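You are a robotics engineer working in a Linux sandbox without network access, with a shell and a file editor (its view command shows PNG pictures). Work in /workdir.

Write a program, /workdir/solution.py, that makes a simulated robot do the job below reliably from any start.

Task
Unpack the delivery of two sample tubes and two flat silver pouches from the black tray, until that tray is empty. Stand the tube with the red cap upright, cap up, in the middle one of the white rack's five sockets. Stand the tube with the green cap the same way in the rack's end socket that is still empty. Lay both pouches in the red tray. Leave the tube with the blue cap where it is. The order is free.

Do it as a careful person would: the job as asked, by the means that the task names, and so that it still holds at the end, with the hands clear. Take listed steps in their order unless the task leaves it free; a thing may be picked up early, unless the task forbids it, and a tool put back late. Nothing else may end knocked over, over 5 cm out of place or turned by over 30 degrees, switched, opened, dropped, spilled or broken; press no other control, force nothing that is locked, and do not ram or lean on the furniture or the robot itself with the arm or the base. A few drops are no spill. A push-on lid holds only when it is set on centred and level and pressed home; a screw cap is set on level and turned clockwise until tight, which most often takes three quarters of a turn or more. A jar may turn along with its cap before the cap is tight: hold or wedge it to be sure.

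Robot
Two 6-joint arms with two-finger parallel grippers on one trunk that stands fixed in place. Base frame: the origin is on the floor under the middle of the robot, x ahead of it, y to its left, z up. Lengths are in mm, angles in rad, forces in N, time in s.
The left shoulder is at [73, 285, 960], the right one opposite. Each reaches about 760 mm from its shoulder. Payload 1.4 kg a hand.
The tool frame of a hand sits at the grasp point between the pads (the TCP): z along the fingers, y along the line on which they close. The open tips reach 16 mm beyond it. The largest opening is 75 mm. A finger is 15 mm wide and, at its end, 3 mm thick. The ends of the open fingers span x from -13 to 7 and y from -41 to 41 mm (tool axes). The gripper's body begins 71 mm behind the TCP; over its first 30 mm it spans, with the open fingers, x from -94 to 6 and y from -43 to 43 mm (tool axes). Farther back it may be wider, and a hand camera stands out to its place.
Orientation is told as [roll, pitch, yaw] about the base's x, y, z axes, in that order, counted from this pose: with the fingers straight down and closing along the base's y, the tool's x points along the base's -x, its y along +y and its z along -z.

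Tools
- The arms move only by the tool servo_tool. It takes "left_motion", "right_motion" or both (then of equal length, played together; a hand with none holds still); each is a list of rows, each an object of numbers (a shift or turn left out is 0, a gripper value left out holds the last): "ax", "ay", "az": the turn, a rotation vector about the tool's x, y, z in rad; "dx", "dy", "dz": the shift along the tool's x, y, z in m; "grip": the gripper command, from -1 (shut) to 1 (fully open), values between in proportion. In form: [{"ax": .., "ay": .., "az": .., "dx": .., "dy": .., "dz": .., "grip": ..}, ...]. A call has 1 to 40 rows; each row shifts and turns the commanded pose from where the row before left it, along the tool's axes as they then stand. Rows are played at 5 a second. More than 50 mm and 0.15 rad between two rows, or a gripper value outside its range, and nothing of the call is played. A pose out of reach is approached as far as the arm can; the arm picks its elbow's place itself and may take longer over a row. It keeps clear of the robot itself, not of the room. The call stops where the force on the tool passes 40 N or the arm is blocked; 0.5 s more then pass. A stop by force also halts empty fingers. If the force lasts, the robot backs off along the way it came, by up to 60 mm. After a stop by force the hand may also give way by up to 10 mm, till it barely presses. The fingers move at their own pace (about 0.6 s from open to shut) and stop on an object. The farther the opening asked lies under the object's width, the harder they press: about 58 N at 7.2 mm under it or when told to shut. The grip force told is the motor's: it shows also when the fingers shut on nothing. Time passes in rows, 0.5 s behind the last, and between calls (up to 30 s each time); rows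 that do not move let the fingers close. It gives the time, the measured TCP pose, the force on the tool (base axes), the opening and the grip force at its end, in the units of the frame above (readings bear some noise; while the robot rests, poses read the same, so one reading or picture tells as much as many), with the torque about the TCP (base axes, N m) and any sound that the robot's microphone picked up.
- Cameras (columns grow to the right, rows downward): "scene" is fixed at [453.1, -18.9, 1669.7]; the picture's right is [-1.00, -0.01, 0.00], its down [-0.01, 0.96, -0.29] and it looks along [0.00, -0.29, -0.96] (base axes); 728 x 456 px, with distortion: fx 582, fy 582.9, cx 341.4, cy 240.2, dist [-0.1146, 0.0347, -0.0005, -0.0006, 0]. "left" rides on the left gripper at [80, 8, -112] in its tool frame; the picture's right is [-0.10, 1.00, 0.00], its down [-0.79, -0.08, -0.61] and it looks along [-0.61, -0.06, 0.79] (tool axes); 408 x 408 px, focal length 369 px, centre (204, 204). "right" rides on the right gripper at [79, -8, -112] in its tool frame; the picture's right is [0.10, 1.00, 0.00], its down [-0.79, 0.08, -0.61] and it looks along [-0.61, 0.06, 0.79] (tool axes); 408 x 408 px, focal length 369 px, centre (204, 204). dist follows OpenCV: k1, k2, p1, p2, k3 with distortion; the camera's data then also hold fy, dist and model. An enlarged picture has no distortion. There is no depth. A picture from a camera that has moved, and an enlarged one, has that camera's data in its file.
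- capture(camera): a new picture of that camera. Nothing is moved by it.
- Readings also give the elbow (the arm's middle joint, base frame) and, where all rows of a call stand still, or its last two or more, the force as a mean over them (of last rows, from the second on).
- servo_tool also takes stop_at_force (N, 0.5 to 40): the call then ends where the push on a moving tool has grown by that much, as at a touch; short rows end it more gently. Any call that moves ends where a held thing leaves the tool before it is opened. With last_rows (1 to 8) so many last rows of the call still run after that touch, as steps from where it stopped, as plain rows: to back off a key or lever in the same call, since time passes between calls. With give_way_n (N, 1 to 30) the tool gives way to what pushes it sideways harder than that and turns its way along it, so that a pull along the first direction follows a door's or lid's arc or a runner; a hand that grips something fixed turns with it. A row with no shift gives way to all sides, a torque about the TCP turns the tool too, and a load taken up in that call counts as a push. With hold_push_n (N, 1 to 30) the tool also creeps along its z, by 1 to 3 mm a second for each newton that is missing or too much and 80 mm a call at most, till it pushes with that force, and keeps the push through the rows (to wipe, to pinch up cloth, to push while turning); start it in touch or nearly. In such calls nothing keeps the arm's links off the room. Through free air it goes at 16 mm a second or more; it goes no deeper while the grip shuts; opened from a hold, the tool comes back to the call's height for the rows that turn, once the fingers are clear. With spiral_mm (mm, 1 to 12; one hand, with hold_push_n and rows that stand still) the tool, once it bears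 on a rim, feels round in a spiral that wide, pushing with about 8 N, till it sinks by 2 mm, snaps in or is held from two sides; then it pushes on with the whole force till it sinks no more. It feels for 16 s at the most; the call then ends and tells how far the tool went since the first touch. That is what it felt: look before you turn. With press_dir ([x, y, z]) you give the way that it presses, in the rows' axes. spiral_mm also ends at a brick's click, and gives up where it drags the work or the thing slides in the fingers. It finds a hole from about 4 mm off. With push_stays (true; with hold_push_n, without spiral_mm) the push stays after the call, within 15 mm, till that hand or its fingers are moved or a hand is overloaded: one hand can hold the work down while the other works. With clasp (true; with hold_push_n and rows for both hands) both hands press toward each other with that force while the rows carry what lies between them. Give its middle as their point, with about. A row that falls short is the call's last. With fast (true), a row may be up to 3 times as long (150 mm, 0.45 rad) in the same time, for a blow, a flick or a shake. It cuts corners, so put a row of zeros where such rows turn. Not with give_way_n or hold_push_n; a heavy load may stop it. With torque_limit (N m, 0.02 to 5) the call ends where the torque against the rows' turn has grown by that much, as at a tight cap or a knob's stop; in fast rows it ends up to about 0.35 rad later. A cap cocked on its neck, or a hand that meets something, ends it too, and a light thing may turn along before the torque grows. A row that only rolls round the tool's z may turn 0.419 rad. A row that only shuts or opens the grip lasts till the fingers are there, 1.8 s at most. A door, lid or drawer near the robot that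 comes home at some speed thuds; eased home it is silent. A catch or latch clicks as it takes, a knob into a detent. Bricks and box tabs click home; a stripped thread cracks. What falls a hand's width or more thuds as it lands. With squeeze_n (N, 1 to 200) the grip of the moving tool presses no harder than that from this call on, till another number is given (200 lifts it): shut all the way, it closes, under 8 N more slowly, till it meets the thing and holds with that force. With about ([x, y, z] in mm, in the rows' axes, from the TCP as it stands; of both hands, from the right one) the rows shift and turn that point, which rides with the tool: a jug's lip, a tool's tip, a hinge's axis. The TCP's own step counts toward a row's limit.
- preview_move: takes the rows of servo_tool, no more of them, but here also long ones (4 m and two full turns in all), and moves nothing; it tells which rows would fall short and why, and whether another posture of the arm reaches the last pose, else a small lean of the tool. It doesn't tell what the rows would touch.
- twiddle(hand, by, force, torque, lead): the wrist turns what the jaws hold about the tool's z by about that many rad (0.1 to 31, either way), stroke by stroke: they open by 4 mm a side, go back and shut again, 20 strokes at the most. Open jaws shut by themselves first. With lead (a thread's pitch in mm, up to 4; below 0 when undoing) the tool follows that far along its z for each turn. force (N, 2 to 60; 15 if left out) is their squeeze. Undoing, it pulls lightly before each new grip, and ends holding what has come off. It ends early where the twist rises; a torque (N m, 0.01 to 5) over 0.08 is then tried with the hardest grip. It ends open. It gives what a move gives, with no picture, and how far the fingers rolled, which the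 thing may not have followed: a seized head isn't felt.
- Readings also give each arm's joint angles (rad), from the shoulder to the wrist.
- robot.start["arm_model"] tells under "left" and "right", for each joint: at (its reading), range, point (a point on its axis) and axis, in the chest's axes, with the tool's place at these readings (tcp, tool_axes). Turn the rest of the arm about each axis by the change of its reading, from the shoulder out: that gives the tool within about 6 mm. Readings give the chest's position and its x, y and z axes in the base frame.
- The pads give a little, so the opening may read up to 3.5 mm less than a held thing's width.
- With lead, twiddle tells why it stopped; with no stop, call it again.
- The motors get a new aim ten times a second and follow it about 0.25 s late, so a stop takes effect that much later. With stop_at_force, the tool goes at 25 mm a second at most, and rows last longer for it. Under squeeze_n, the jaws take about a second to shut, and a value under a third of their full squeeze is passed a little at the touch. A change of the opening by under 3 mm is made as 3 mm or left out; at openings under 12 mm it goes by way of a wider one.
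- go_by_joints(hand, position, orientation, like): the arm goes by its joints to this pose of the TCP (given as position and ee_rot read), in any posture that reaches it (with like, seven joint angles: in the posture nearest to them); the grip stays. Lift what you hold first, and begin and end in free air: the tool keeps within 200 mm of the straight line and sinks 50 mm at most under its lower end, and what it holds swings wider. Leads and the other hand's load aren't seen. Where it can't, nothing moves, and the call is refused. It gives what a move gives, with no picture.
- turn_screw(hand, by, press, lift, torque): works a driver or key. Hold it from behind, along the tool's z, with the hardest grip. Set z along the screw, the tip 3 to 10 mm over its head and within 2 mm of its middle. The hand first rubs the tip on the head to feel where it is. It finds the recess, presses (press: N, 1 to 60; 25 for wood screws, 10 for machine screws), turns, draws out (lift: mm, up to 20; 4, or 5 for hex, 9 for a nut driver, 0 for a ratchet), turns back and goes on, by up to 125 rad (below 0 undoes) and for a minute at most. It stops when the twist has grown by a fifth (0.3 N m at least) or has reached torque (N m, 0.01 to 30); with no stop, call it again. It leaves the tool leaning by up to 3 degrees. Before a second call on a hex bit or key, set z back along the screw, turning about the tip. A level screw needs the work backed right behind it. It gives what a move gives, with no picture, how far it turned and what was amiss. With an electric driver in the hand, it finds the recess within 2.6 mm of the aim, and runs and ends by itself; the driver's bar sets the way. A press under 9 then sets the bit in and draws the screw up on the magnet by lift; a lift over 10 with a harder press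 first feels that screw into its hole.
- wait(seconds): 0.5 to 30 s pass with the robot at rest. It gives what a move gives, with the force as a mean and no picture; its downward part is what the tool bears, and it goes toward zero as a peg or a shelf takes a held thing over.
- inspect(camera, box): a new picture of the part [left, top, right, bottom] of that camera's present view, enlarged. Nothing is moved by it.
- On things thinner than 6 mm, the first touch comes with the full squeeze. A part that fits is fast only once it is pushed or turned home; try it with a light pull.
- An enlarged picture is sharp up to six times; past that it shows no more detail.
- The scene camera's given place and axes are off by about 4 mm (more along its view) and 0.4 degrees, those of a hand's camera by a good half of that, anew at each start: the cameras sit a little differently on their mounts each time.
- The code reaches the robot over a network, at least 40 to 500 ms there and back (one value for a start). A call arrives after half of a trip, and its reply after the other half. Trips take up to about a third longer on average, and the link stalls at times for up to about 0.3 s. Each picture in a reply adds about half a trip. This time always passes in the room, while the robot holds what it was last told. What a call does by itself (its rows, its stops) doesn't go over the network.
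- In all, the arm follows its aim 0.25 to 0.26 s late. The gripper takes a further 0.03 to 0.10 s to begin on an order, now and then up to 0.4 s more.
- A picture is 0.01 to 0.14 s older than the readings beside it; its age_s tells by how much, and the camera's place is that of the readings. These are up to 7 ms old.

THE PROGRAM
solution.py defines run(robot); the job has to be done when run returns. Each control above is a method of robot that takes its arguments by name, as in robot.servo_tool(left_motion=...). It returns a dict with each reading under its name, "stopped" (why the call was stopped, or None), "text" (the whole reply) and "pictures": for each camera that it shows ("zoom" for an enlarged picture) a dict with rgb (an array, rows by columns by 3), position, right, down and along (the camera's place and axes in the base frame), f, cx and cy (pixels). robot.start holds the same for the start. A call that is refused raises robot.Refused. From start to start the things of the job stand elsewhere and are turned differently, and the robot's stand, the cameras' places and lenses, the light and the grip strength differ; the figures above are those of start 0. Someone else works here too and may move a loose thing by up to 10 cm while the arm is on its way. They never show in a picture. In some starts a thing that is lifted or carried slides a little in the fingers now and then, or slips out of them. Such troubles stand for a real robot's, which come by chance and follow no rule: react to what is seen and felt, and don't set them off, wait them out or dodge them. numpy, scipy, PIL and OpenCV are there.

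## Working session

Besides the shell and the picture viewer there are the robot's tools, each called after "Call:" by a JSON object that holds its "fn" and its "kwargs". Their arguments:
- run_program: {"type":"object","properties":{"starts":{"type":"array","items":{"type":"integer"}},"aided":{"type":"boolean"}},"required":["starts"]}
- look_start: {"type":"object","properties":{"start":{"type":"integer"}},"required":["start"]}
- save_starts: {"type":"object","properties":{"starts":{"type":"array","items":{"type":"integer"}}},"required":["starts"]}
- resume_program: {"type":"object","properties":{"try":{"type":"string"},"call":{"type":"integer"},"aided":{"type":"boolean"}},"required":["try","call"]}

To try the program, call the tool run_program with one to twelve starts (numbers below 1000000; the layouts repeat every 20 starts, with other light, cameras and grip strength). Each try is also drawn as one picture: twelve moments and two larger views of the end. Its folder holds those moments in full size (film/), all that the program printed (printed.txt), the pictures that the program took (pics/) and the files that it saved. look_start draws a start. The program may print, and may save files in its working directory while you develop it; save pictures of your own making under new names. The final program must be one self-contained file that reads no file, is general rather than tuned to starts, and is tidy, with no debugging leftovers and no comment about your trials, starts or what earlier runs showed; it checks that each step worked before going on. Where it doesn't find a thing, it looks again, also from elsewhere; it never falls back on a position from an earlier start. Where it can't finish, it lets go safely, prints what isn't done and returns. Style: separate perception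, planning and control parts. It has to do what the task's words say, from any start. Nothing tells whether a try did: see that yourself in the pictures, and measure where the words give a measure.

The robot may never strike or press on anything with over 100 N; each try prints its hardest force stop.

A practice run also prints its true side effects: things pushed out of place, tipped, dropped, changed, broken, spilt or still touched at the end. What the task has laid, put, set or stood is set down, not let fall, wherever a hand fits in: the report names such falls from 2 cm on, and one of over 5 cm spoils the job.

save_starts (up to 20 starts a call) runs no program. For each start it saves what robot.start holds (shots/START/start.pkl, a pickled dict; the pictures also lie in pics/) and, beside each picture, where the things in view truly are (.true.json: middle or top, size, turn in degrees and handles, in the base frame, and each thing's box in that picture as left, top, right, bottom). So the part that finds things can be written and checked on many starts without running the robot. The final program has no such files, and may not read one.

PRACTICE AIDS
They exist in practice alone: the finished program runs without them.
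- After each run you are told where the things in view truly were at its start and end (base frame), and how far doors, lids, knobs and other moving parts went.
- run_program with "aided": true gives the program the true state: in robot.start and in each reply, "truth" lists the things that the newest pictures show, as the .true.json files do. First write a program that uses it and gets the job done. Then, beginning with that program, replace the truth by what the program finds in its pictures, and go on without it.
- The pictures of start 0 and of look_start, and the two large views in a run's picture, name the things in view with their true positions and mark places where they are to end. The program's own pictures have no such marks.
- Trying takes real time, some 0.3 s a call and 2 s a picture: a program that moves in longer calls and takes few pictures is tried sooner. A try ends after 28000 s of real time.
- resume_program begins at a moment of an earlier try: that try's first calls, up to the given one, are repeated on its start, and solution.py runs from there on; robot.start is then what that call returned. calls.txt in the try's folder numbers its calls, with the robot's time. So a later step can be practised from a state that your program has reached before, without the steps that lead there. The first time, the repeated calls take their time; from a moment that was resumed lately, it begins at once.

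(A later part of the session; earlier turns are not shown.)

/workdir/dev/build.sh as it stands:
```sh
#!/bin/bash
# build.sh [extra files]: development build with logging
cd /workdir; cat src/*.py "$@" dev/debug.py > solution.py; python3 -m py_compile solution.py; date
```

```bash
cd /workdir; cat src/2z_lookout.py src/3_plan.py
```

```text
class Lookout:
    """Takes the pictures and keeps the places of the things."""

    def __init__(self, robot, arm):
        self.robot, self.arm = robot, arm
        self.mount = arm.reading.inverse() * View(robot.start["pictures"][arm.side]).pose
        x, y, z = arm.reach.shoulder
        self.region = (x + 200, y - 600), (x + 820, y + 450)
        self.heights = z + np.arange(-300, -40, 30)
        self.bench = None
        self.fixtures, self.tubes, self.pouches = {}, {}, []
        self.foil_in_tray = np.zeros((0, 3))
        self.free_end = None
        self.first_view = self.first_covered = None
        self.arrivals = 0

    def socket(self, number):
        """The middle of a socket's floor, counted from the middle one toward the free end."""
        rack = self.fixtures["rack"]
        side = np.sign(rack.R[:, 0] @ self.free_end)
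        return rack.outer([side * number * RACK.PITCH, 0, RACK.FLOOR])

    def covered(self, view, *names):
        """Mask of these fixtures in a picture."""
        mask = np.zeros(view.usable.shape, bool)
        for name in names:
            if name in self.fixtures:
                mask |= view.silhouette(self.fixtures[name].outer(FIXTURES[name].hull), 3)
        return mask

    def covered_by_rack(self, view):
        """Mask of the rack and the tubes in a picture."""
        mask = self.covered(view, "rack")
        for tube in self.tubes.values():
            mask |= view.silhouette(tube.outer(TUBE.hull), 3)
        return mask

    def scene(self):
        return View(self.robot.capture(camera="scene")["pictures"]["scene"])

    def find_fixtures(self, view, names):
        for name in names:
            pose = find_fixture(view, FIXTURES[name], self.bench, self.region)
            if pose:
                self.fixtures[name] = pose

    def find_tubes(self, view, colours):
        for colour in colours:
            tube = self.standing_tube(view, colour)
            if tube:
                self.tubes[colour] = tube
        if self.free_end is None and "rack" in self.fixtures and "blue" in self.tubes:
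            self.free_end = unit(self.fixtures["rack"].p - self.tubes["blue"].p)

    def standing_tube(self, view, colour):
        hidden = self.covered(view, "red tray") if colour == "red" else None
        for cap in cap_blobs(view, colour, self.bench + Tray.FLOOR + CAP_MIDDLE, hidden)[:3]:
            tube, share = fit_standing_tube(view, colour, on_floor(cap, self.bench, self.fixtures))
            note("   cap", colour, tube=tube.p, share=share)
            if share > 0.6:
                return tube
        return None

    def find_foil(self, view):
        """Find the pouches. Off the trays, only what wasn't there at first may be one."""
        if self.first_view is None:
            self.first_view, self.first_covered = view, self.covered(view, *FIXTURES)
        corners = [pose.outer(FIXTURES[name].hull) for name, pose in self.fixtures.items()]
        nearby = view.silhouette(np.vstack(corners), 35)
        new = changed(view, self.first_view) & ~self.first_covered & nearby
        allowed = (new | self.covered(view, "black tray", "red tray")) & ~self.covered_by_rack(view)
        evidence = np.where(allowed, foil(view, self.fixtures), -1)
        if "red tray" in self.fixtures:
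            spots = tray_load(view, evidence, self.fixtures["red tray"])
            self.arrivals += pouch_share(spots) > pouch_share(self.foil_in_tray) + 0.08
            self.foil_in_tray = spots
            evidence[view.silhouette(spots, 3) | self.covered(view, "red tray")] = -1
        self.pouches = find_pouches(view, evidence, self.bench + POUCH_THICKNESS, self.region)

    def overhang(self):
        """The pouch that hangs out over the red tray's rim, if there is one."""
        spots = self.foil_in_tray
        if not len(spots) or "red tray" not in self.fixtures:
            return None
        local = self.fixtures["red tray"].inner(spots)
        outside = spots[inset(local[:, 0], local[:, 1], *RED_TRAY.half) < 0]
        if pouch_share(outside) < 0.1:
            return None
        return Pouch.over(spots[np.linalg.norm(spots - outside.mean(0), axis=1) < 95])

    def survey(self):
        """Find everything anew in a picture of the scene camera."""
        view = self.scene()
        first = self.bench is None
        self.fixtures, self.tubes, self.pouches = {}, {}, []
        if first:
            self.bench = find_bench(view, self.region, self.heights)
            if self.bench is None:
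                return
        self.find_fixtures(view, FIXTURES)
        if first and self.fixtures:
            self.bench, self.fixtures = refine_bench(view, self.fixtures)
        self.find_tubes(view, CAPS)
        if self.fixtures:
            self.find_foil(view)
        note("survey", bench=self.bench, fixtures=self.fixtures)
        note("      ", tubes={c: t.p for c, t in self.tubes.items()}, pouches=[(p.pose, pouch_share(p.spots)) for p in self.pouches], foil=pouch_share(self.foil_in_tray), out=pouch_share(self.foil_in_tray[inset(*self.fixtures["red tray"].inner(self.foil_in_tray).T[:2], *RED_TRAY.half) < 0]) if "red tray" in self.fixtures else None)

    def glance(self, load=None):
        """A hand picture, with its camera's pose corrected by the fixtures that it shows.

        load holds points, in the tool's frame, round what the hand carries. Gives the view,
        the hand's true pose and how well each fixture fits.
        """
        view = View(self.robot.capture(camera=self.arm.side)["pictures"][self.arm.side])
        mask_own_fingers(view, self.arm.opening)
        read = view.pose * self.mount.inverse()
        view.pose = self.arm.error.true(read) * self.mount
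        clear = np.ones(view.usable.shape, bool)
        for tube in self.tubes.values():
            clear &= ~view.silhouette(tube.outer(TUBE.hull), 4)
        if load is not None:
            clear &= ~view.silhouette(self.arm.error.true(read).outer(load), 4)
        free = {n: clear if n == "rack" else clear & ~self.covered(view, "rack") for n in self.fixtures}
        good, seen = self.arm.error.update(view, read, self.mount, self.fixtures, free)
        view.pose = self.arm.error.true(read) * self.mount
        note("glance", good=good, x=self.arm.error.x[:6], r=self.arm.error.x[6:] / DEG, seen={n: (round(s[1], 2), int(s[2])) for n, s in seen.items()})
        return view, self.arm.error.true(read), seen


# ----------------------------------------------------------------------------
# Planning
# ----------------------------------------------------------------------------

FINGERTIPS = np.array([-3.0, 0.0, 16.0])
FULL_OPENING = 75.0


def hand_pose(point, heading, tilt, bank=0.0):
    """The hand at a point, its fingers leaning by tilt toward heading and by bank to its left."""
    return Pose(np.array(point, float),
                turn(UP * heading) @ turn([bank, 0, 0]) @ turn([0, -tilt, 0]) @ FINGERS_DOWN)


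class Reach:
    """The kinematics of one arm."""
    LIMIT_MARGIN, LEAST_ELBOW, EASY_ELBOW = 0.07, 0.45, 0.8

    def __init__(self, start, side):
        model = start["arm_model"][side]
        chest = Pose(np.array(start["chest position"], float), np.array(start["chest axes"], float).T)
        self.joints = [i for i, axis in enumerate(model["axis"]) if np.linalg.norm(axis) > 0.5]
        self.home = np.array(model["at"])[self.joints]
        self.points = chest.outer(np.array(model["point"])[self.joints])
        self.axes = unit(np.array(model["axis"])[self.joints] @ chest.R.T)
        self.tool = chest * Pose(np.array(model["tcp"], float),
                                 turn(turn_vector(np.array(model["tool_axes"], float).T)))
        self.limits = np.array(model["range"])[self.joints] + [self.LIMIT_MARGIN, -self.LIMIT_MARGIN]
        self.limits[2, 0] = self.LEAST_ELBOW
        self.shoulder = self.points[0]

    def outward(self, point):
        return bearing(point - self.shoulder)

    def forward(self, angles):
        """The tool's pose and the Jacobian."""
        link, points, axes = Pose(np.zeros(3)), [], []
        for point, axis, angle in zip(self.points, self.axes, angles - self.home):
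            points.append(link.outer(point))
            axes.append(link.R @ axis)
            turned = turn(axis * angle)
            link = link * Pose(point - turned @ point, turned)
        tool, axes = link * self.tool, np.array(axes)
        return tool, np.vstack([np.cross(axes, tool.p - np.array(points)).T, axes.T])

    def solve(self, pose, angles=None):
        """Joint angles that reach the pose well within the limits, or None."""
        angles = np.clip(self.home if angles is None else angles, *self.limits.T)
        scale, last = np.array([1, 1, 1, 200, 200, 200]), np.inf
        for _ in range(40):
            tool, jacobian = self.forward(angles)
            error = np.r_[pose.p - tool.p, turn_vector(pose.R @ tool.R.T)] * scale
            size = np.linalg.norm(error)
            if size < 0.3:
                return angles
            if abs(last - size) < 0.01:
                break
            jacobian, last = jacobian * scale[:, None], size
            step = np.linalg.solve(jacobian.T @ jacobian + 25 * np.eye(6), jacobian.T @ error)
            angles = np.clip(angles + step * min(1, 0.5 / np.abs(step).max()), *self.limits.T)
        return None

    def between(self, start, end):
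        """Poses from start to end, 20 mm or less apart, with all joints turning evenly."""
        first = self.solve(start)
        last = self.solve(end)
        if first is None or last is None:
            return None
        steps = 2 + int(np.abs(last - first).max() / 0.03)
        inner = [self.forward(angles)[0] for angles in np.linspace(first, last, steps)[1:-1]]
        return [start] + inner + [end]

    def comfortable(self, pose):
        """Whether the pose is reached with room to spare for corrections."""
        angles = self.solve(pose)
        return (angles is not None and angles[2] > self.EASY_ELBOW
                and np.minimum(angles - self.limits[:, 0], self.limits[:, 1] - angles).min() > 0.06)


def hand_spheres(opening):
    """Balls (x, y, z, radius in the tool's frame) that together cover the hand."""
    finger = [(-8, 2, 13, 3), (2, 2, 13, 3), (-3, 2, 1, 8), (-6, 4, -14, 10), (-12, 6, -32, 14),
              (-24, 6, -52, 20)]
    fingers = [(x, side * (opening / 2 + y), z, radius) for x, y, z, radius in finger for side in (-1, 1)]
    body = [(x, y, -90, 22) for x in (-76, -44, -12) for y in (-34, 0, 34)]
    camera_and_wrist = [(84, -8, -120, 26), (45, -4, -125, 16), (-44, 0, -135, 40), (-60, 0, -180, 55),
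                        (-44, 0, -240, 45)]
    return np.array(fingers + body + camera_and_wrist, float)


def tube_spheres(tube):
    return np.array([[*tube.outer(UP * z), CAP_RADIUS] for z in np.linspace(10, TUBE_LENGTH - 8, 7)])


def pouch_spheres(pouch):
    """Balls that cover a pouch as it hangs from the fingers."""
    return np.array([[*pouch.outer([x, 0, -22]), 36] for x in (-40, 0, 40)])


class Room:
    """What the hand and its load have to keep clear of."""

    def __init__(self, bench, fixtures, tubes):
        self.bench, self.fixtures = bench, fixtures
        self.balls = np.vstack([np.zeros((0, 4))] + [tube_spheres(tube) for tube in tubes])

    def on_floor(self, point):
        return on_floor(point, self.bench, self.fixtures)

    def gap(self, pose, spheres):
        """The least distance between anything and balls that ride with this pose."""
        centres = pose.outer(spheres[:, :3])
        distances = [centres[:, 2] - self.bench]
        distances += [FIXTURES[name].distance(at.inner(centres)) for name, at in self.fixtures.items()]
        distances += [np.linalg.norm(centres - ball[:3], axis=1) - ball[3] for ball in self.balls]
        return float((np.min(distances, axis=0) - spheres[:, 3]).min())

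    def way_gap(self, poses, spheres):
        gaps = []
        for a, b in zip(poses, poses[1:]):
            steps = 2 + int(np.linalg.norm(b.p - a.p) / 10 + a.angle_to(b) / 0.08)
            gaps += [self.gap(a.toward(b, share), spheres) for share in np.linspace(0, 1, steps)]
        return min(gaps)


HEADING_OFFSETS = np.array([0, -12, 12, -25, 25, -40, 40, -55, 55, -75, 75]) * DEG
TUBE_OPENING, CAP_DEPTH = 50.0, 6.0
LAYING_OPENING = 62.0
EASY_RADIUS = 440.0


def folded_hand(reach, heading, radius, rise):
    """The hand drawn in toward its shoulder."""
    return hand_pose(reach.shoulder + level(heading) * radius + UP * rise, heading, 8 * DEG)


def fingertips(hand):
    """The spot between the fingertips' lowest corners."""
    return hand.outer(FINGERTIPS) - UP * 5 * abs(hand.R[2, 0])


def hand_on_tube(foot, heading, tilt):
    """The hand round the cap of an upright tube."""
    hand = hand_pose(foot + UP * CAP_MIDDLE, heading, tilt)
    return hand.shifted(hand.axis * CAP_DEPTH)


def hand_for_upright(held, foot, heading):
    """The hand that holds its tube upright with the foot at this place."""
    hand = hand_pose(foot, heading, 0.0)
    turned = swing(hand.R @ held.axis, UP) @ hand.R
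    return Pose(foot - turned @ held.p, turned)


def hand_on_spot(spot, heading, tilt, bank=0.0):
    """The hand with its fingertips level with a spot, one on either side of it."""
    hand = hand_pose(spot, heading, tilt, bank)
    return hand.shifted(hand.p - fingertips(hand))


class Planner:
    """Chooses hand poses that the arm reaches and that touch nothing else."""

    def __init__(self, reach, error):
        self.reach, self.error = reach, error

    def reaches(self, *poses):
        return all(self.reach.comfortable(self.error.read(pose)) for pose in poses)

    def just_reaches(self, *poses):
        return all(self.reach.solve(self.error.read(pose)) is not None for pose in poses)

    def upright_heading(self, room, hand_at, foot, rise, at_a_stretch=False):
        """A heading with which hand_at(foot, heading) can come down from rise above, or None."""
        demands = [(10, self.reaches), (3, self.reaches)] + [(3, self.just_reaches)] * at_a_stretch
        for least_gap, reaches in demands:
            for heading in self.reach.outward(foot) + HEADING_OFFSETS:
                hand = hand_at(foot, heading)
                above = hand.shifted(UP * rise)
                if (room.way_gap([above, hand], hand_spheres(TUBE_OPENING)) > least_gap
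                        and reaches(above, hand)):
                    return heading
        return None

    def tube_grasp(self, room, foot, goal):
        """Heading and tilt with which a standing tube can be taken and stood at goal."""
        for tilt in np.arange(16, 47, 3) * DEG:
            def hand_at(place, heading):
                return hand_on_tube(place, heading, tilt)
            if self.upright_heading(room, hand_at, goal, 55) is not None:
                heading = self.upright_heading(room, hand_at, foot, 55)
                if heading is not None:
                    return heading, tilt
        return None

    def standing_spot(self, room, held, pouches):
        """A free spot on the black tray's floor to stand a held tube on, and the heading for it."""
        tray = room.fixtures["black tray"]
        steps = np.arange(-100, 101, 25)
        spots = [tray.outer([x, y, Tray.FLOOR]) for x in steps for y in steps]
        spots = [spot for spot in spots
                 if all(inset(*pouch.pose.inner(spot)[:2], *POUCH_HALF) < -28 for pouch in pouches)
                 and room.gap(Pose(spot), np.array([[0, 0, 70, 0]])) > 45]
        for spot in sorted(spots, key=lambda spot: abs(apart(spot, self.reach.shoulder) - EASY_RADIUS)):
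            heading = self.upright_heading(room, lambda foot, h: hand_for_upright(held, foot, h), spot, 45)
            if heading is not None:
                return spot, heading
        return None

    def comes_down(self, room, hand, openings, least_gap):
        """Whether the hand can come down here from above and bring its fingers to each opening."""
        low, above = hand.shifted(UP * 6), hand.shifted(UP * 45)
        return (all(room.gap(low, hand_spheres(opening)) > least_gap for opening in openings)
                and room.way_gap([above, low], hand_spheres(openings[0])) > least_gap
                and self.reaches(hand, above))

    def pinch(self, room, pouch):
        """The hand that pinches a pouch, best at its middle and square to its length; and its opening."""
        outward = self.reach.outward(pouch.pose.p)
        angles = []
        for skew in np.arange(0, 360, 10) * DEG:
            heading = pouch.pose.yaw + skew
            off = abs(wrap(heading - outward))
            for tilt in np.arange(0, 41, 2) * DEG:
                cost = abs(wrap(skew, np.pi)) + 0.3 * tilt + 2 * max(tilt - 22 * DEG, 0) + 0.05 * off
                if off < 105 * DEG:
                    angles.append((cost, heading, tilt))
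        steps = np.arange(-45, 46, 15)
        spots = [pouch.pose.outer([x, y, 0]) for x in steps for y in steps[1:-1]]
        grips = [(apart(spot, pouch.pose.p) + FULL_OPENING - opening, opening, tuple(spot))
                 for spot in spots for opening in (FULL_OPENING, 50.0)
                 if pouch_share(pouch.spots_near(spot, 20)) > 0.05 or apart(spot, pouch.pose.p) < 1]
        for _, opening, spot in sorted(grips):
            for _, heading, tilt in sorted(angles):
                hand = hand_on_spot(room.on_floor(spot), heading, tilt)
                if self.comes_down(room, hand, (opening, opening / 2, 0), 2):
                    return hand, opening
        return None

    def laying(self, room, side, held):
        """The hand that lays a pouch along one side of the red tray, nearly level."""
        tray = room.fixtures["red tray"]
        outward = self.reach.outward(tray.p)
        level_hand = Pose(np.zeros(3), held.R.T)
        twist = bearing(np.cross(level_hand.R[:, 1], UP))
        level_tilt = np.arcsin(level_hand.axis @ level(twist))
        ahead = level_hand.outer(held.p - FINGERTIPS) @ level(twist)
        choices = []
        for aligned in tray.yaw + twist + np.array([0, np.pi]):
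            for skew in np.arange(-30, 31, 10) * DEG:
                off = abs(wrap(aligned + skew - outward))
                for tilt in np.arange(-12, 37, 4) * DEG:
                    for bank in np.arange(-15, 16, 5) * DEG:
                        cost = abs(skew) + 0.7 * abs(tilt - level_tilt) + 1.5 * abs(bank) + 0.03 * off
                        if off < 105 * DEG:
                            choices += [(cost - 0.012 * step, step, aligned + skew, tilt, bank)
                                        for step in (24, 16, 6)]
        for _, step, heading, tilt, bank in sorted(choices):
            spot = tray.outer([0, side * step, Tray.FLOOR]) - level(heading) * np.clip(ahead, -20, 20)
            hand = hand_on_spot(spot, heading, tilt, bank)
            if self.comes_down(room, hand.shifted(UP * 6), [LAYING_OPENING], 0):
                return hand
        return None

    def raised(self, pose, z):
        """The pose at another height, leaning outward as far as the arm needs for that."""
        outward = self.reach.outward(pose.p)
        for angle in np.arange(0, 45, 5) * DEG:
            leaning = Pose(pose.at_height(z).p, turn(level(outward - np.pi / 2) * angle) @ pose.R)
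            if self.reach.solve(self.error.read(leaning)) is not None:
                return leaning
        return None

    def leg(self, start, end):
        """Closely spaced poses from start to end, along a way that the arm can follow."""
        poses = self.reach.between(self.error.read(start), self.error.read(end))
        return [self.error.true(pose) for pose in poses] if poses else [start, end]

    def way(self, room, start, end, spheres):
        """Legs from start to end that rise as far as needed to keep clear."""
        needed = min(room.gap(start, spheres), room.gap(end, spheres), 14) - 2
        best = [self.leg(start, end)]
        widest = room.way_gap(best[0], spheres)
        for z in max(start.p[2], end.p[2]) + np.arange(0, 130, 15):
            stops = [start, self.raised(start, z), self.raised(end, z), end]
            if widest >= needed or None in stops:
                break
            legs = [self.leg(a, b) for a, b in zip(stops, stops[1:]) if np.linalg.norm(b.p - a.p) > 1]
            gap = min(room.way_gap(leg, spheres) for leg in legs)
            if gap > widest:
                best, widest = legs, gap
        return best
```

```bash
cd /workdir; cat src/4_control.py; cat dev/debug.py
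```

```text
# ----------------------------------------------------------------------------
# Control
# ----------------------------------------------------------------------------

class Trouble(Exception):
    """A step didn't work out."""


class Arm:
    """Moves one hand through true poses and keeps track of the commanded one."""

    def __init__(self, robot, side):
        self.robot, self.side = robot, side
        self.reply = robot.start
        self.reach = Reach(robot.start, side)
        self.error = HandError()
        self.aim = self.reading
        self.asked_opening = min(self.opening, FULL_OPENING)

    def _value(self, name):
        return self.reply[f"{self.side}_{name}"]

    @property
    def reading(self):
        roll, pitch, yaw = self._value("ee_rot")
        return Pose(np.array(self._value("position"), float),
                    turn(UP * yaw) @ turn([0, pitch, 0]) @ turn([roll, 0, 0]) @ FINGERS_DOWN)

    @property
    def pose(self):
        return self.error.true(self.reading)

    @property
    def target(self):
        return self.error.true(self.aim)

    @property
    def opening(self):
        return float(self._value("gripper_width"))

    def _rows(self, aims, openings):
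        """The rows for these aims; a step that is too long for one row is divided."""
        rows, before = [], self.aim
        for aim, opening in zip(aims, openings):
            parts = 1 + int(max(np.linalg.norm(aim.p - before.p) / 48, before.angle_to(aim) / 0.145))
            poses = [before.toward(aim, part / parts) for part in range(parts + 1)]
            for a, b in zip(poses, poses[1:]):
                step = a.inverse() * b
                values = np.r_[step.p / 1000, turn_vector(step.R), 2 * opening / FULL_OPENING - 1]
                rows.append(dict(zip(("dx", "dy", "dz", "ax", "ay", "az", "grip"), map(float, values))))
            before = aim
        return rows

    def play(self, aims, openings, **options):
        """Command a row for each aim; gives the reason if the robot stopped early.

        A soft load comes and goes between the pads, so the rows go on where it is reported to
        have left; the caller checks the hold afterwards.
        """
        while len(aims):
            count = min(len(aims), 34)
            rows = self._rows(aims[:count], openings[:count])
            self.reply = self.robot.servo_tool(**{f"{self.side}_motion": rows}, **options)
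            stop = self.reply["stopped"] or ("out of reach" if "out of reach" in self.reply["text"] else None)
            self.aim = self.reading if stop else aims[count - 1]
            if stop and "left the tool" not in stop:
                return stop
            if stop:
                gaps = [np.linalg.norm(aim.p - self.aim.p) + 200 * aim.angle_to(self.aim)
                        + abs(opening - self.opening) for aim, opening in zip(aims[:count], openings)]
                count = 1 + int(np.argmin(gaps))
                if count == len(aims) > 1:
                    count -= 1
            self.asked_opening = float(openings[count - 1])
            aims, openings = aims[count:], openings[count:]
        return None

    def follow(self, legs, pace=30.0, opening=None, **options):
        """Go along each leg, a list of poses, by about pace mm a row, and come to rest."""
        aims = []
        for leg in legs:
            poses = [aims[-1] if aims else self.aim] + [self.error.read(pose) for pose in leg]
            marks = np.cumsum([0] + [max(np.linalg.norm(b.p - a.p) / pace, a.angle_to(b) / 0.1, 1e-6)
                                     for a, b in zip(poses, poses[1:])])
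            rows = int(np.ceil(marks[-1] + 0.5))
            shares = np.arange(1, rows + 1) / rows
            shares -= 0.35 * np.sin(2 * np.pi * shares) / (2 * np.pi)
            for place in np.interp(shares * marks[-1], marks, np.arange(len(poses))):
                before = min(int(place), len(poses) - 2)
                aims.append(poses[before].toward(poses[before + 1], place - before))
        aims.append(aims[-1])
        return self.play(aims, [self.asked_opening if opening is None else opening] * len(aims), **options)

    def move(self, *poses, **options):
        """Go through the poses in straight lines."""
        return self.follow([[pose] for pose in poses], **options)

    def led(self, pose):
        """The command that brings the hand to this pose if it goes on trailing as it does now."""
        here, target = self.pose, self.target
        return Pose(pose.p + target.p - here.p, target.R @ here.R.T @ pose.R)

    def grip(self, opening, rows=3, **options):
        openings = np.linspace(min(self.opening, FULL_OPENING), opening, rows + 1)[1:]
        return self.play([self.aim] * (rows + 1), list(openings) + [opening], **options)




# ---- development logging (not part of the final file) ----
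import pickle, time, traceback
np.set_printoptions(precision=1, suppress=True, linewidth=250)
_log = open('log.txt', 'w')
_state = {'clock': 0, 'n': 0}
def _fmt(v):
    if isinstance(v, Pose): return f'<{v.p} yaw{v.yaw/DEG:.1f} z{np.round(v.axis*57.3,1)}>'
    if isinstance(v, dict): return '{' + ', '.join(f'{k}:{_fmt(x)}' for k, x in v.items()) + '}'
    if isinstance(v, (list, tuple)): return '(' + ', '.join(_fmt(x) for x in v) + ')'
    if isinstance(v, (float, np.floating)): return f'{v:.2f}'
    if isinstance(v, np.ndarray) and v.size and np.abs(v).max() <= 1: return str(np.round(v, 2).tolist())
    return str(v)
def note(*items, **named):
    _log.write(f"[{_state['clock']:.0f}s #{_state['n']}] " + ' '.join([_fmt(i) for i in items] + [f'{k}={_fmt(v)}' for k, v in named.items()]) + '\n'); _log.flush()
_calls = []
_known = []
def _changes(truth):
    for t in truth:
        if 'centre' not in t or not any(k in t['name'] for k in ('suspension', 'pouch', 'tray', 'rack')) or 'socket' in t['name']: continue
        key = np.r_[t['centre'], t.get('tilt', 0) or 0]
        if not any(n == t['name'] and np.abs(key - k).max() < 2.5 for n, k in _known):
            _known.append((t['name'], key))
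            if _state['n'] > 3: note('      TRUE', t['name'], t['centre'], 'size', t.get('size'), 'yaw', t.get('yaw'), 'tilt', t.get('tilt'), t.get('foot_top_z'))
class _Spy:
    def __init__(self, robot): self._r = robot; self.start = robot.start; self.Refused = robot.Refused; self.truth = robot.start.get('truth'); _calls.append(('start', {}, robot.start))
    def __getattr__(self, name):
        f = getattr(self._r, name)
        def call(**kw):
            r = f(**kw); _state['n'] += 1; _state['clock'] = r.get('clock', _state['clock'])
            _calls.append((name, kw, r))
            if r.get('truth'):
                self.truth = r['truth']
                if name == 'capture': _changes(r['truth'])
            return r
        return call
_play = Arm.play
def _logged_play(self, aims, openings=None, **options):
    stop = _play(self, aims, openings, **options)
    t, p = self.target, self.pose
    note('   mv', self.side[0], len(aims), 'aim', t.p, 'off', p.p - t.p, 'tilt', lean(-p.axis) / DEG, 'F', np.array(self._value('wrist_force')), 'w', self.opening, 'g', self._value('grasp_force'), stop or '',
         *[l[:90] for l in self.reply['text'].split('\n') if 'sound' in l or 'heard' in l])
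    return stop
Arm.play = _logged_play
_run = run
def run(robot):
    try:
        _run(_Spy(robot))
    except Exception:
        note(traceback.format_exc()); raise
    finally:
        pickle.dump(_calls, open('calls.pkl', 'wb'))
```

```bash
cd /workdir; cat src/5_job.py
```

```text
# ----------------------------------------------------------------------------
# The job
# ----------------------------------------------------------------------------

SOCKETS = {"green": 2, "red": 0}


def note(*items, **named): pass
class Skill:
    """What all the handling steps share."""

    def __init__(self, arm, lookout, planner):
        self.arm, self.lookout, self.planner = arm, lookout, planner

    def room(self, without=None):
        lookout = self.lookout
        return Room(lookout.bench, lookout.fixtures, [t for c, t in lookout.tubes.items() if c != without])

    def go(self, *poses, **options):
        stop = self.arm.move(*poses, **options)
        if stop:
            raise Trouble(stop)

    def travel(self, goal, load=np.zeros((0, 4)), **options):
        """Go to the goal round whatever is in the way of the hand and the balls of its load."""
        spheres = np.vstack([hand_spheres(max(self.arm.opening, options.get("opening", 0))), load])
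        stop = self.arm.follow(self.planner.way(self.room(), self.arm.target, goal, spheres), **options)
        if stop:
            raise Trouble(stop)

    def rise(self, height, pace=20):
        """Go straight up until the fingertips are this far over the bench."""
        hand = self.arm.target
        missing = self.lookout.bench + height - fingertips(hand)[2]
        if missing > 0:
            top = self.planner.raised(hand, hand.p[2] + missing) or hand.shifted(UP * missing)
            self.arm.follow([self.planner.leg(hand, top)], pace=pace)


class TubeSkill(Skill):
    """Takes a tube by its cap and stands it in the rack."""
    FEELERS = [(0, 0), (0, 0), (-2.5, 0), (2.5, 0), (0, 2), (0, -2)]

    def __init__(self, colour, *parts):
        super().__init__(*parts)
        self.colour, self.held = colour, None
        self.name = f"the tube with the {colour} cap"

    def done(self):
        lookout = self.lookout
        return (self.colour in lookout.tubes and "rack" in lookout.fixtures and lookout.free_end is not None
                and apart(lookout.tubes[self.colour].p, lookout.socket(SOCKETS[self.colour])) < 13)

    def possible(self):
        lookout = self.lookout
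        return self.colour in lookout.tubes and "rack" in lookout.fixtures and lookout.free_end is not None

    def see_standing(self):
        view, _, _ = self.lookout.glance()
        tube = self.lookout.standing_tube(view, self.colour)
        if tube is None or apart(tube.p, self.lookout.tubes[self.colour].p) > 12:
            raise Trouble(f"{self.name} isn't where it was expected")
        self.lookout.tubes[self.colour] = tube
        return tube

    def see_held(self, fresh=False):
        """Renew the tube's pose in the hand; gives how well the fixtures fit."""
        view, tool, seen = self.lookout.glance(self.held.outer(TUBE.hull))
        self.held = fit_held_tube(view, self.colour, tool, self.held, fresh) if self.arm.opening > 15 else None
        if self.held is None:
            raise Trouble(f"{self.name} isn't in the hand")
        note("held", held=self.held)
        return seen

    def see_mouth(self):
        """The middle of the mouth of the tube's socket."""
        rack, share, _ = self.see_held()["rack"]
        if share < 0.55:
            raise Trouble("the rack isn't where it stood")
        self.lookout.fixtures["rack"] = rack
        return self.lookout.socket(SOCKETS[self.colour]) + UP * SOCKET_DEPTH

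    def take(self):
        arm, lookout = self.arm, self.lookout
        tube = lookout.tubes[self.colour]
        plan = self.planner.tube_grasp(self.room(without=self.colour), tube.p,
                                       lookout.socket(SOCKETS[self.colour]))
        if plan is None:
            raise Trouble(f"there is no way to grip {self.name}")
        heading, tilt = plan
        note("plan", heading=heading / DEG, tilt=tilt / DEG)
        self.travel(hand_on_tube(tube.p + UP * 50 - level(heading) * 25, heading, tilt), opening=FULL_OPENING)
        grasp = hand_on_tube(self.see_standing().p, heading, tilt)
        self.go(grasp.shifted(UP * 35), grasp.shifted(UP * 6), pace=15, opening=TUBE_OPENING)
        grasp = hand_on_tube(self.see_standing().p, heading, tilt)
        self.go(arm.led(grasp.shifted(UP * 1.5)), pace=8)
        arm.grip(0, squeeze_n=25)
        self.held = arm.pose.inverse() * lookout.tubes.pop(self.colour)
        self.see_held(fresh=True)

    def lift(self):
        """Raise the tube's foot above the rack's top."""
        missing = self.lookout.bench + RACK.height + 22 - (self.arm.target * self.held).p[2]
        if missing > 0:
            self.go(self.arm.target.shifted(UP * missing), pace=15)

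    def deliver(self):
        arm = self.arm
        socket = self.lookout.socket(SOCKETS[self.colour])
        mouth = socket + UP * SOCKET_DEPTH
        heading = self.planner.upright_heading(
            self.room(), lambda foot, h: hand_for_upright(self.held, foot, h), socket, 55, at_a_stretch=True)
        if heading is None:
            raise Trouble(f"there is no way to the socket for {self.name}")

        def over(height):
            return hand_for_upright(self.held, mouth + UP * height, heading)

        def foot():
            return (arm.pose * self.held).p - mouth

        self.lift()
        aside = level(heading + np.sign(wrap(bearing(arm.pose.p - mouth) - heading)) * 145 * DEG) * 45
        self.travel(over(22).shifted(aside), tube_spheres(self.held), pace=22)
        for ahead, left in self.FEELERS:
            feeler = turn(UP * heading) @ [ahead, left, 0]
            mouth = self.see_mouth() + feeler
            self.go(over(30), over(7), pace=12)
            mouth = self.see_mouth() + feeler
            note("high", foot())
            self.go(arm.led(over(min(5, foot()[2] - 3))), pace=5)
            note("over", foot())
            self.go(arm.led(over(-14)), pace=6)
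            note("in", foot())
            if foot()[2] < -7:
                break
            self.go(over(30), pace=10)
        else:
            raise Trouble(f"{self.name} won't go into its socket")
        self.go(arm.led(over(-SOCKET_DEPTH - 1)), pace=8)
        note("down", foot())
        if foot()[2] > 8 - SOCKET_DEPTH:
            raise Trouble(f"{self.name} doesn't reach the socket's floor")
        self.release(mouth - UP * SOCKET_DEPTH, heading)

    def release(self, foot, heading):
        """Let go of the standing tube, back off and see that it stays."""
        self.arm.grip(TUBE_OPENING - 5, rows=4)
        self.held = None
        self.lookout.tubes[self.colour] = Pose(foot)
        hand = self.arm.target
        self.go(hand.shifted(UP * 30), hand.shifted(UP * 60 - level(heading) * 15), pace=20)
        self.see_standing()

    def withdraw(self):
        """Hold the tube over the black tray, out of the scene camera's way."""
        self.lift()
        self.see_held()
        spot, heading = self.free_spot()
        self.travel(hand_for_upright(self.held, spot + UP * 45, heading), tube_spheres(self.held), pace=22)
        return spot, heading

    def free_spot(self):
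        plan = self.planner.standing_spot(self.room(), self.held, self.lookout.pouches)
        if plan is None:
            raise Trouble(f"there is no free spot for {self.name}")
        return plan

    def put_back(self):
        """Stand the tube on the black tray's floor."""
        spot, heading = self.withdraw()
        self.see_held(fresh=True)
        self.go(hand_for_upright(self.held, spot + UP * 8, heading), pace=12)
        self.go(self.arm.led(hand_for_upright(self.held, spot - UP * 4, heading)), pace=5)
        self.release(spot, heading)


class PouchSkill(Skill):
    """Pinches up a pouch and lays it in the red tray."""
    name = "the pouches"
    CARRY_HEIGHT, PINCH_FORCE, CARRY_FORCE, MOST_RELAYS = 160.0, 10, 20, 2

    def __init__(self, *parts):
        super().__init__(*parts)
        self.held = self.source = None
        self.tried, self.relays = [], 0

    def done(self):
        lookout = self.lookout
        return lookout.arrivals >= POUCH_COUNT and not lookout.pouches and lookout.overhang() is None

    def possible(self):
        lookout = self.lookout
        return "red tray" in lookout.fixtures and bool(
            lookout.pouches or (self.relays < self.MOST_RELAYS and lookout.overhang()))

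    def tries(self, pouch):
        return sum(apart(place, pouch.pose.p) < 20 for place in self.tried)

    def choose(self):
        """The next pouch. A folded one may lie on top of the other, so it goes first."""
        if not self.lookout.pouches:
            self.relays += 1
            return self.lookout.overhang()
        return min(self.lookout.pouches,
                   key=lambda p: (self.tries(p), p.flat, apart(p.pose.p, self.arm.reach.shoulder)))

    def see_lying(self, pouch):
        """See that the pouch is still there, unless the scene camera has just confirmed that."""
        view, _, _ = self.lookout.glance()
        pixels = view.project(pouch.spots)
        pixels = pixels[view.sees(pixels)]
        evidence = view.sample(foil(view, self.lookout.fixtures), pixels[None]) if len(pixels) else np.ones(1)
        note("pouch", was=pouch.pose, seen=len(pixels) / len(pouch.spots), share=(evidence > 0).mean())
        if (evidence > 0).mean() < 0.6 and self.tries(pouch) < 2:
            raise Trouble("the pouch isn't where it lay")

    def holding(self):
        return self.arm.opening > 1.2

    def check_hold(self):
        if not self.holding():
            raise Trouble("the fingers have no hold of the pouch")

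    def press(self, hand):
        """Press the fingertips into a pouch until they sink no more.

        The soft arm slides outward under a push, so the push leans inward.
        """
        arm = self.arm
        push = -UP - 0.4 * level(arm.reach.outward(hand.p))
        self.go(hand.shifted(UP * 12), pace=10)
        self.go(arm.led(hand.shifted(-UP * 3)), pace=4)
        for _ in range(4):
            height = arm.pose.p[2]
            note("pressed", arm.pose.p - hand.p)
            self.go(arm.target.shifted(push * 3), pace=4)
            if height - arm.pose.p[2] < 1 and arm.pose.p[2] - arm.target.p[2] > 12:
                break
        note("pressed", arm.pose.p - hand.p)

    def take(self):
        arm, pouch = self.arm, self.choose()
        self.tried.append(pouch.pose.p)
        plan = self.planner.pinch(self.room(), pouch)
        if plan is None:
            raise Trouble("there is no way to pinch the pouch")
        hand, opening = plan
        note("pinch", hand=hand, tilt=lean(-hand.axis) / DEG)
        back = level(arm.reach.outward(hand.p)) * 20
        self.travel(hand.shifted(UP * 58 - back), opening=opening)
        self.see_lying(pouch)
        self.go(hand.shifted(UP * 40), pace=15)
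        self.press(hand)
        arm.grip(0.6 * opening, rows=5, squeeze_n=self.PINCH_FORCE)
        arm.grip(14, rows=5)
        arm.grip(0, rows=2)
        note("closed", arm.pose.p - hand.p)
        self.held, self.source = arm.pose.inverse() * pouch.pose, hand
        self.check_hold()
        self.go(hand.shifted(UP * 45), pace=8, squeeze_n=self.CARRY_FORCE)

    def see_tray(self):
        self.check_hold()
        bulk = self.held.outer(block((-75, -45, -25), (75, 45, 35)))
        _, _, seen = self.lookout.glance(bulk)
        _, share, count = seen["red tray"]
        if count > 10 and share < 0.5:
            raise Trouble("the red tray isn't where it stood")

    def deliver(self):
        self.check_hold()
        lookout = self.lookout
        tray, load = lookout.fixtures["red tray"], lookout.foil_in_tray
        laden = pouch_share(load) > 0.1
        side = -tray.inner(load.mean(0))[1] if laden else tray.inner(self.arm.reach.shoulder)[1]
        hand = self.planner.laying(self.room(), np.copysign(1, side), self.held)
        above = hand and self.planner.raised(hand, hand.p[2] + self.CARRY_HEIGHT)
        if above is None:
            raise Trouble("there is no way into the red tray")
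        note("lay", hand=hand, tilt=lean(-hand.axis) / DEG)
        self.rise(self.CARRY_HEIGHT, pace=14)
        self.check_hold()
        self.travel(above, pouch_spheres(self.held), pace=22)
        self.see_tray()
        self.go(hand.shifted(UP * 65), pace=15)
        self.see_tray()
        self.set_down(hand.shifted(UP * (6 if laden else 0)), LAYING_OPENING)

    def set_down(self, hand, opening):
        """Bring the pouch down on its ground and spread it by opening the fingers.

        Fingers that feel empty may still hold some foil, so they too open low. Foil may also
        cling to a fingertip; shutting and opening again, just above the pouch, strips it off.
        """
        arm = self.arm
        self.go(hand.shifted(UP * 40), pace=12)
        if self.holding():
            self.go(hand.shifted(UP * 25), pace=10)
            self.go(arm.led(hand.shifted(UP * 10)), pace=5)
        note("laid", arm.pose.p - hand.p)
        arm.grip(opening, rows=10)
        self.held = None
        self.go(hand.shifted(UP * 45), pace=8)
        self.rise(85, pace=15)
        arm.grip(0)
        arm.grip(FULL_OPENING, rows=2)

    def withdraw(self):
        """Hold the pouch over the place that it came from, out of the scene camera's way."""
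        if apart(self.arm.target.p, self.source.p) > 30:
            self.rise(self.CARRY_HEIGHT, pace=14)
            self.travel(self.planner.raised(self.source, self.source.p[2] + self.CARRY_HEIGHT)
                        or self.source.shifted(UP * 45), pouch_spheres(self.held), pace=22)

    def put_back(self):
        self.withdraw()
        self.set_down(self.source, FULL_OPENING)


class Job(Skill):
    """Chooses the next step from what the pictures show, until nothing is left to do."""
    MOST_FAILURES = 6

    def __init__(self, robot):
        arm = Arm(robot, "right")
        parts = arm, Lookout(robot, arm), Planner(arm.reach, arm.error)
        super().__init__(*parts)
        self.idle = Arm(robot, "left")
        self.setbacks = (Trouble, robot.Refused)
        self.tasks = [TubeSkill(colour, *parts) for colour in SOCKETS] + [PouchSkill(*parts)]

    def park(self, heading=-50 * DEG):
        pose = folded_hand(self.arm.reach, heading, 225, 70)
        if self.lookout.bench is None:
            self.arm.move(pose, pace=34, opening=FULL_OPENING)
        else:
            self.travel(pose, pace=34, opening=FULL_OPENING)

    def look_round(self):
        self.park()
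        self.lookout.survey()

    def find_hand(self):
        """Learn the hand's true pose from a look at the rack and both trays."""
        rack = self.lookout.fixtures["rack"]
        heading = self.arm.reach.outward(rack.p)
        self.travel(hand_pose(rack.p - level(heading) * 90 + UP * 180, heading, 12 * DEG))
        self.lookout.glance()

    def carry_out(self, task):
        if self.arm.error.seen_at is None:
            self.find_hand()
        task.take()
        try:
            task.deliver()
        except self.setbacks as setback:
            if task.held is None:
                raise
            print(f"Looking again: {setback}")
            note("TROUBLE", setback)
            task.withdraw()
            self.lookout.find_fixtures(self.lookout.scene(), FIXTURES)
            task.deliver()

    def let_go(self, task):
        """Set down whatever the hand still holds, and lift the hand clear."""
        try:
            if task.held is not None:
                task.put_back()
        except self.setbacks as setback:
            print(f"While letting go: {setback}")
            note("TROUBLE", setback)
        task.held = None
        self.arm.grip(max(self.arm.asked_opening, TUBE_OPENING - 5))
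        self.rise(110)

    def run(self):
        if self.idle.pose.p[1] < 150:
            self.idle.move(folded_hand(self.idle.reach, -65 * DEG, 240, 90))
        self.look_round()
        turns = {task: self.MOST_FAILURES + 2 for task in self.tasks}
        while True:
            task = next((t for t in self.tasks if turns[t] and not t.done() and t.possible()), None)
            if task is None:
                break
            turns[task] -= 1
            try:
                self.carry_out(task)
            except self.setbacks as setback:
                print(f"Starting afresh: {setback}")
                note("TROUBLE", setback)
                self.let_go(task)
            self.look_round()
        left = [task.name for task in self.tasks if not task.done()]
        print("Not in place: " + ", ".join(left) if left else "All is unpacked.")


def run(robot):
    Job(robot).run()
```

```bash
cd /workdir; dev/build.sh; cat dev/sl.sh; cat dev/p7.py; cat dev/lib.py; cat dev/caps.py
```

```text
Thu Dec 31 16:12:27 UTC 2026
#!/bin/bash
# short log
for r in "$@"; do echo == $r; python3 - $r <<'Q'
import sys,re
L=open(f'/workdir/runs/{sys.argv[1]}/log.txt').read().split('\n'); out=''; last=''
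for l in L:
    b=l.split('] ',1)[-1].strip(); n=re.search(r'#(\d+)',l); n=n[1] if n else ''
    if b.startswith(('pinch','plan')): out+=f'\n#{n} '
    if b.startswith('mv'):
        m=re.search(r'off \[(.*?)\].*F \[(.*?)\] w (\S+) g (\S+)(.*)',b); last=f'w{float(m[3]):.0f} o{float(m[1].replace(","," ").split()[-1]):.0f}'
        if m[5].strip(): out+=' !'+m[5].strip()[:50]
    elif b.startswith(('closed','laid')): out+=f' |#{n} '+b+' '+last
    elif b.startswith('pressed'): out+=' p'+b.strip(']').replace(',',' ').split()[-1]
    elif b.startswith('TRUE') and 'pouch' in b: out+=' | '+re.sub(r'TRUE (\w+ )?(\w+) (\(.*?\)).*',r'T\3',b).replace('.00','')
    elif b.startswith('TRUE') and 'tube' not in b or b.startswith('TRUE tube'): out+=' | '+b[:60]
    elif b.startswith('pouch'): out+=' | '+b.split('> ')[-1]
    elif b.startswith('cling'): out+=' '+b
    elif b.startswith(('pinch','lay')): out+=' | '+b.split()[0]+' '+b.split('tilt=')[-1]
    elif b.startswith('slid'): out+=' s'+b.split('x=')[1].replace(',',' ').strip('[]').split()[-1]
    elif b.startswith('swung'): out+=' SW'+b.split('r=')[1]
    elif b.startswith('in ['): out+=' |'+b
    elif b.startswith('tubes='): out+=f' |#{n} SURVEY '+re.sub(r' z\[.*?\]','',b.split('pouches=')[1])
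    elif b.startswith(('TROUBLE','Traceback')): out+=f' |#{n} '+b
print(re.sub(' +',' ',out))
Q
done
def true_tube(robot, near):
    robot.capture(camera='scene')
    ts = [t for t in robot.truth if t['name'] == 'suspension tube']
    return min(ts, key=lambda t: apart(t['centre'], near))
def snap(job, tag):
    r = job.robot.capture(camera='right')
    note(tag, [{k: v for k, v in t.items() if k not in ('box', 'name', 'size')} for t in r.get('truth', []) if t['name'] == 'suspension tube' and apart(t['centre'], job.arm.pose.p) < 90])
def run(robot):
    st = which(robot)
    job = Job(robot); arm, lk = job.arm, job.lookout; job.robot = robot
    if job.idle.pose.p[1] < 150: job.idle.move(folded_hand(job.idle.reach, -65 * DEG, 240, 90))
    job.look_round(); job.find_hand()
    sk = job.tasks[0]
    sk.take(); sk.lift()
    foot = (arm.pose * sk.held).p; heading = arm.reach.outward(foot)
    hand = arm.target
    turned = Pose(hand.p + UP * 10, turn(level(heading - np.pi / 2) * 45 * DEG) @ hand.R)
    sk.go(turned, pace=12); snap(job, 'tilted')
    for force in (4, 3, 2, 1.5, 1):
        arm.grip(0, rows=6, squeeze_n=force); snap(job, f'F{force}')
    arm.grip(0, rows=4, squeeze_n=25); snap(job, 'tight')
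    arm.grip(50); sk.held = None
    job.rise(130); job.look_round(); note(robot.truth)
import glob, os, pickle, json, sys, time
from PIL import Image
for _f in sorted(glob.glob('/workdir/src/*.py')): exec(compile(open(_f).read(),_f,'exec'))
np.set_printoptions(precision=2, suppress=True, linewidth=200)
def load(png):
    d=json.load(open(png[:-4]+'.json')); d['rgb']=np.array(Image.open(png).convert('RGB')); return d
def save(p,a): Image.fromarray(np.clip(a,0,255).astype('u1')).save(p)
NAMES={'tube rack':'rack','accessory tray':'black tray','tested tray':'red tray'}
def true_fix(st):
    return {NAMES[t['name']]:Pose.flat(*t['centre'][:2],740,t['yaw']*DEG) for t in json.load(open(f'/workdir/shots/{st}/pics/000_scene.true.json'))['things'] if t['name'] in NAMES}
def start(st): return pickle.load(open(f'/workdir/shots/{st}/start.pkl','rb'))
STARTS=[i for i in range(20) if i!=11]
def overlay(view,items,s=2):
    im=cv2.resize(view.rgb.clip(0,255).astype('u1'),None,fx=s,fy=s,interpolation=cv2.INTER_CUBIC)
    for shape,pose in items:
        P=pose.outer(shape.edges(pose.inner(view.pose.p))[0])
        for u in view.project(P): cv2.circle(im,tuple((u*s-.5).round().astype(int).tolist()),1,(255,255,0),-1)
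    return im
class Replay:
    """Feeds the recorded replies of a run back."""
    def __init__(self, run):
        self.calls = pickle.load(open(f'/workdir/runs/{run}/calls.pkl','rb')); self.start = self.calls[0][2]; self.i = 0
    def __getattr__(self, name):
        def call(**kw):
            self.i += 1; assert self.calls[self.i][0] == name, (self.i, name, self.calls[self.i][0]); return self.calls[self.i][2]
        return call
def glances(run):
    """Replays the looks of a run: yields (index, view, tool, seen, lookout, truth)."""
    r = Replay(run); arm = Arm(r,'right'); lk = Lookout(r,arm)
    for i,(name,kw,rep) in enumerate(r.calls):
        if i == 0: continue
        if name == 'capture':
            r.i = i-1
            if kw['camera']=='scene':
                if lk.bench is None: lk.survey()
            else:
                v,tool,seen = lk.glance(); yield i,v,tool,seen,lk,rep.get('truth')
        elif 'right_position' in rep: arm.reply = rep
import sys,pickle,numpy as np,cv2
from PIL import Image
# caps.py cols scale run:a-b[:cam] ...
cols=int(sys.argv[1]); sc=float(sys.argv[2]); ims=[]; S=int(408*sc)
exec(open('/workdir/dev/lib.py').read())
for spec in sys.argv[3:]:
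    run,rng,*cam=spec.split(':'); c=pickle.load(open(f'/workdir/runs/{run}/calls.pkl','rb'))
    idx=[i for part in rng.split(',') for i in range(int(part.split('-')[0]),min(len(c)-1,int(part.split('-')[-1]))+1)]
    for i in idx:
        n,kw,r=c[i]
        if n not in('capture','inspect') or (cam and kw['camera']!=cam[0]): continue
        p=list(r['pictures'].values())[0]; im=np.asarray(p['rgb'])
        if n=='capture' and kw['camera']=='scene':
            b=true_fix(int(run.split('start')[1])%20)['black tray'].p if int(run.split('start')[1])%20!=11 else np.array([515,-500,0])
            pl=Plan(View(p),750,((b[0]-300,b[1]-160),(b[0]+300,b[1]+460)),600/S); im=pl.redraw(im)[::-1]
        im=cv2.resize(np.ascontiguousarray(im).clip(0,255).astype('u1'),(S,S),interpolation=cv2.INTER_AREA); cv2.putText(im,f"{run.split('start')[1]}#{i}",(3,14),0,.5,(255,255,0)); ims.append(im)
while len(ims)%cols: ims.append(ims[0]*0)
save('/tmp/m.png',np.vstack([np.hstack(ims[i:i+cols]) for i in range(0,len(ims),cols)]))
```

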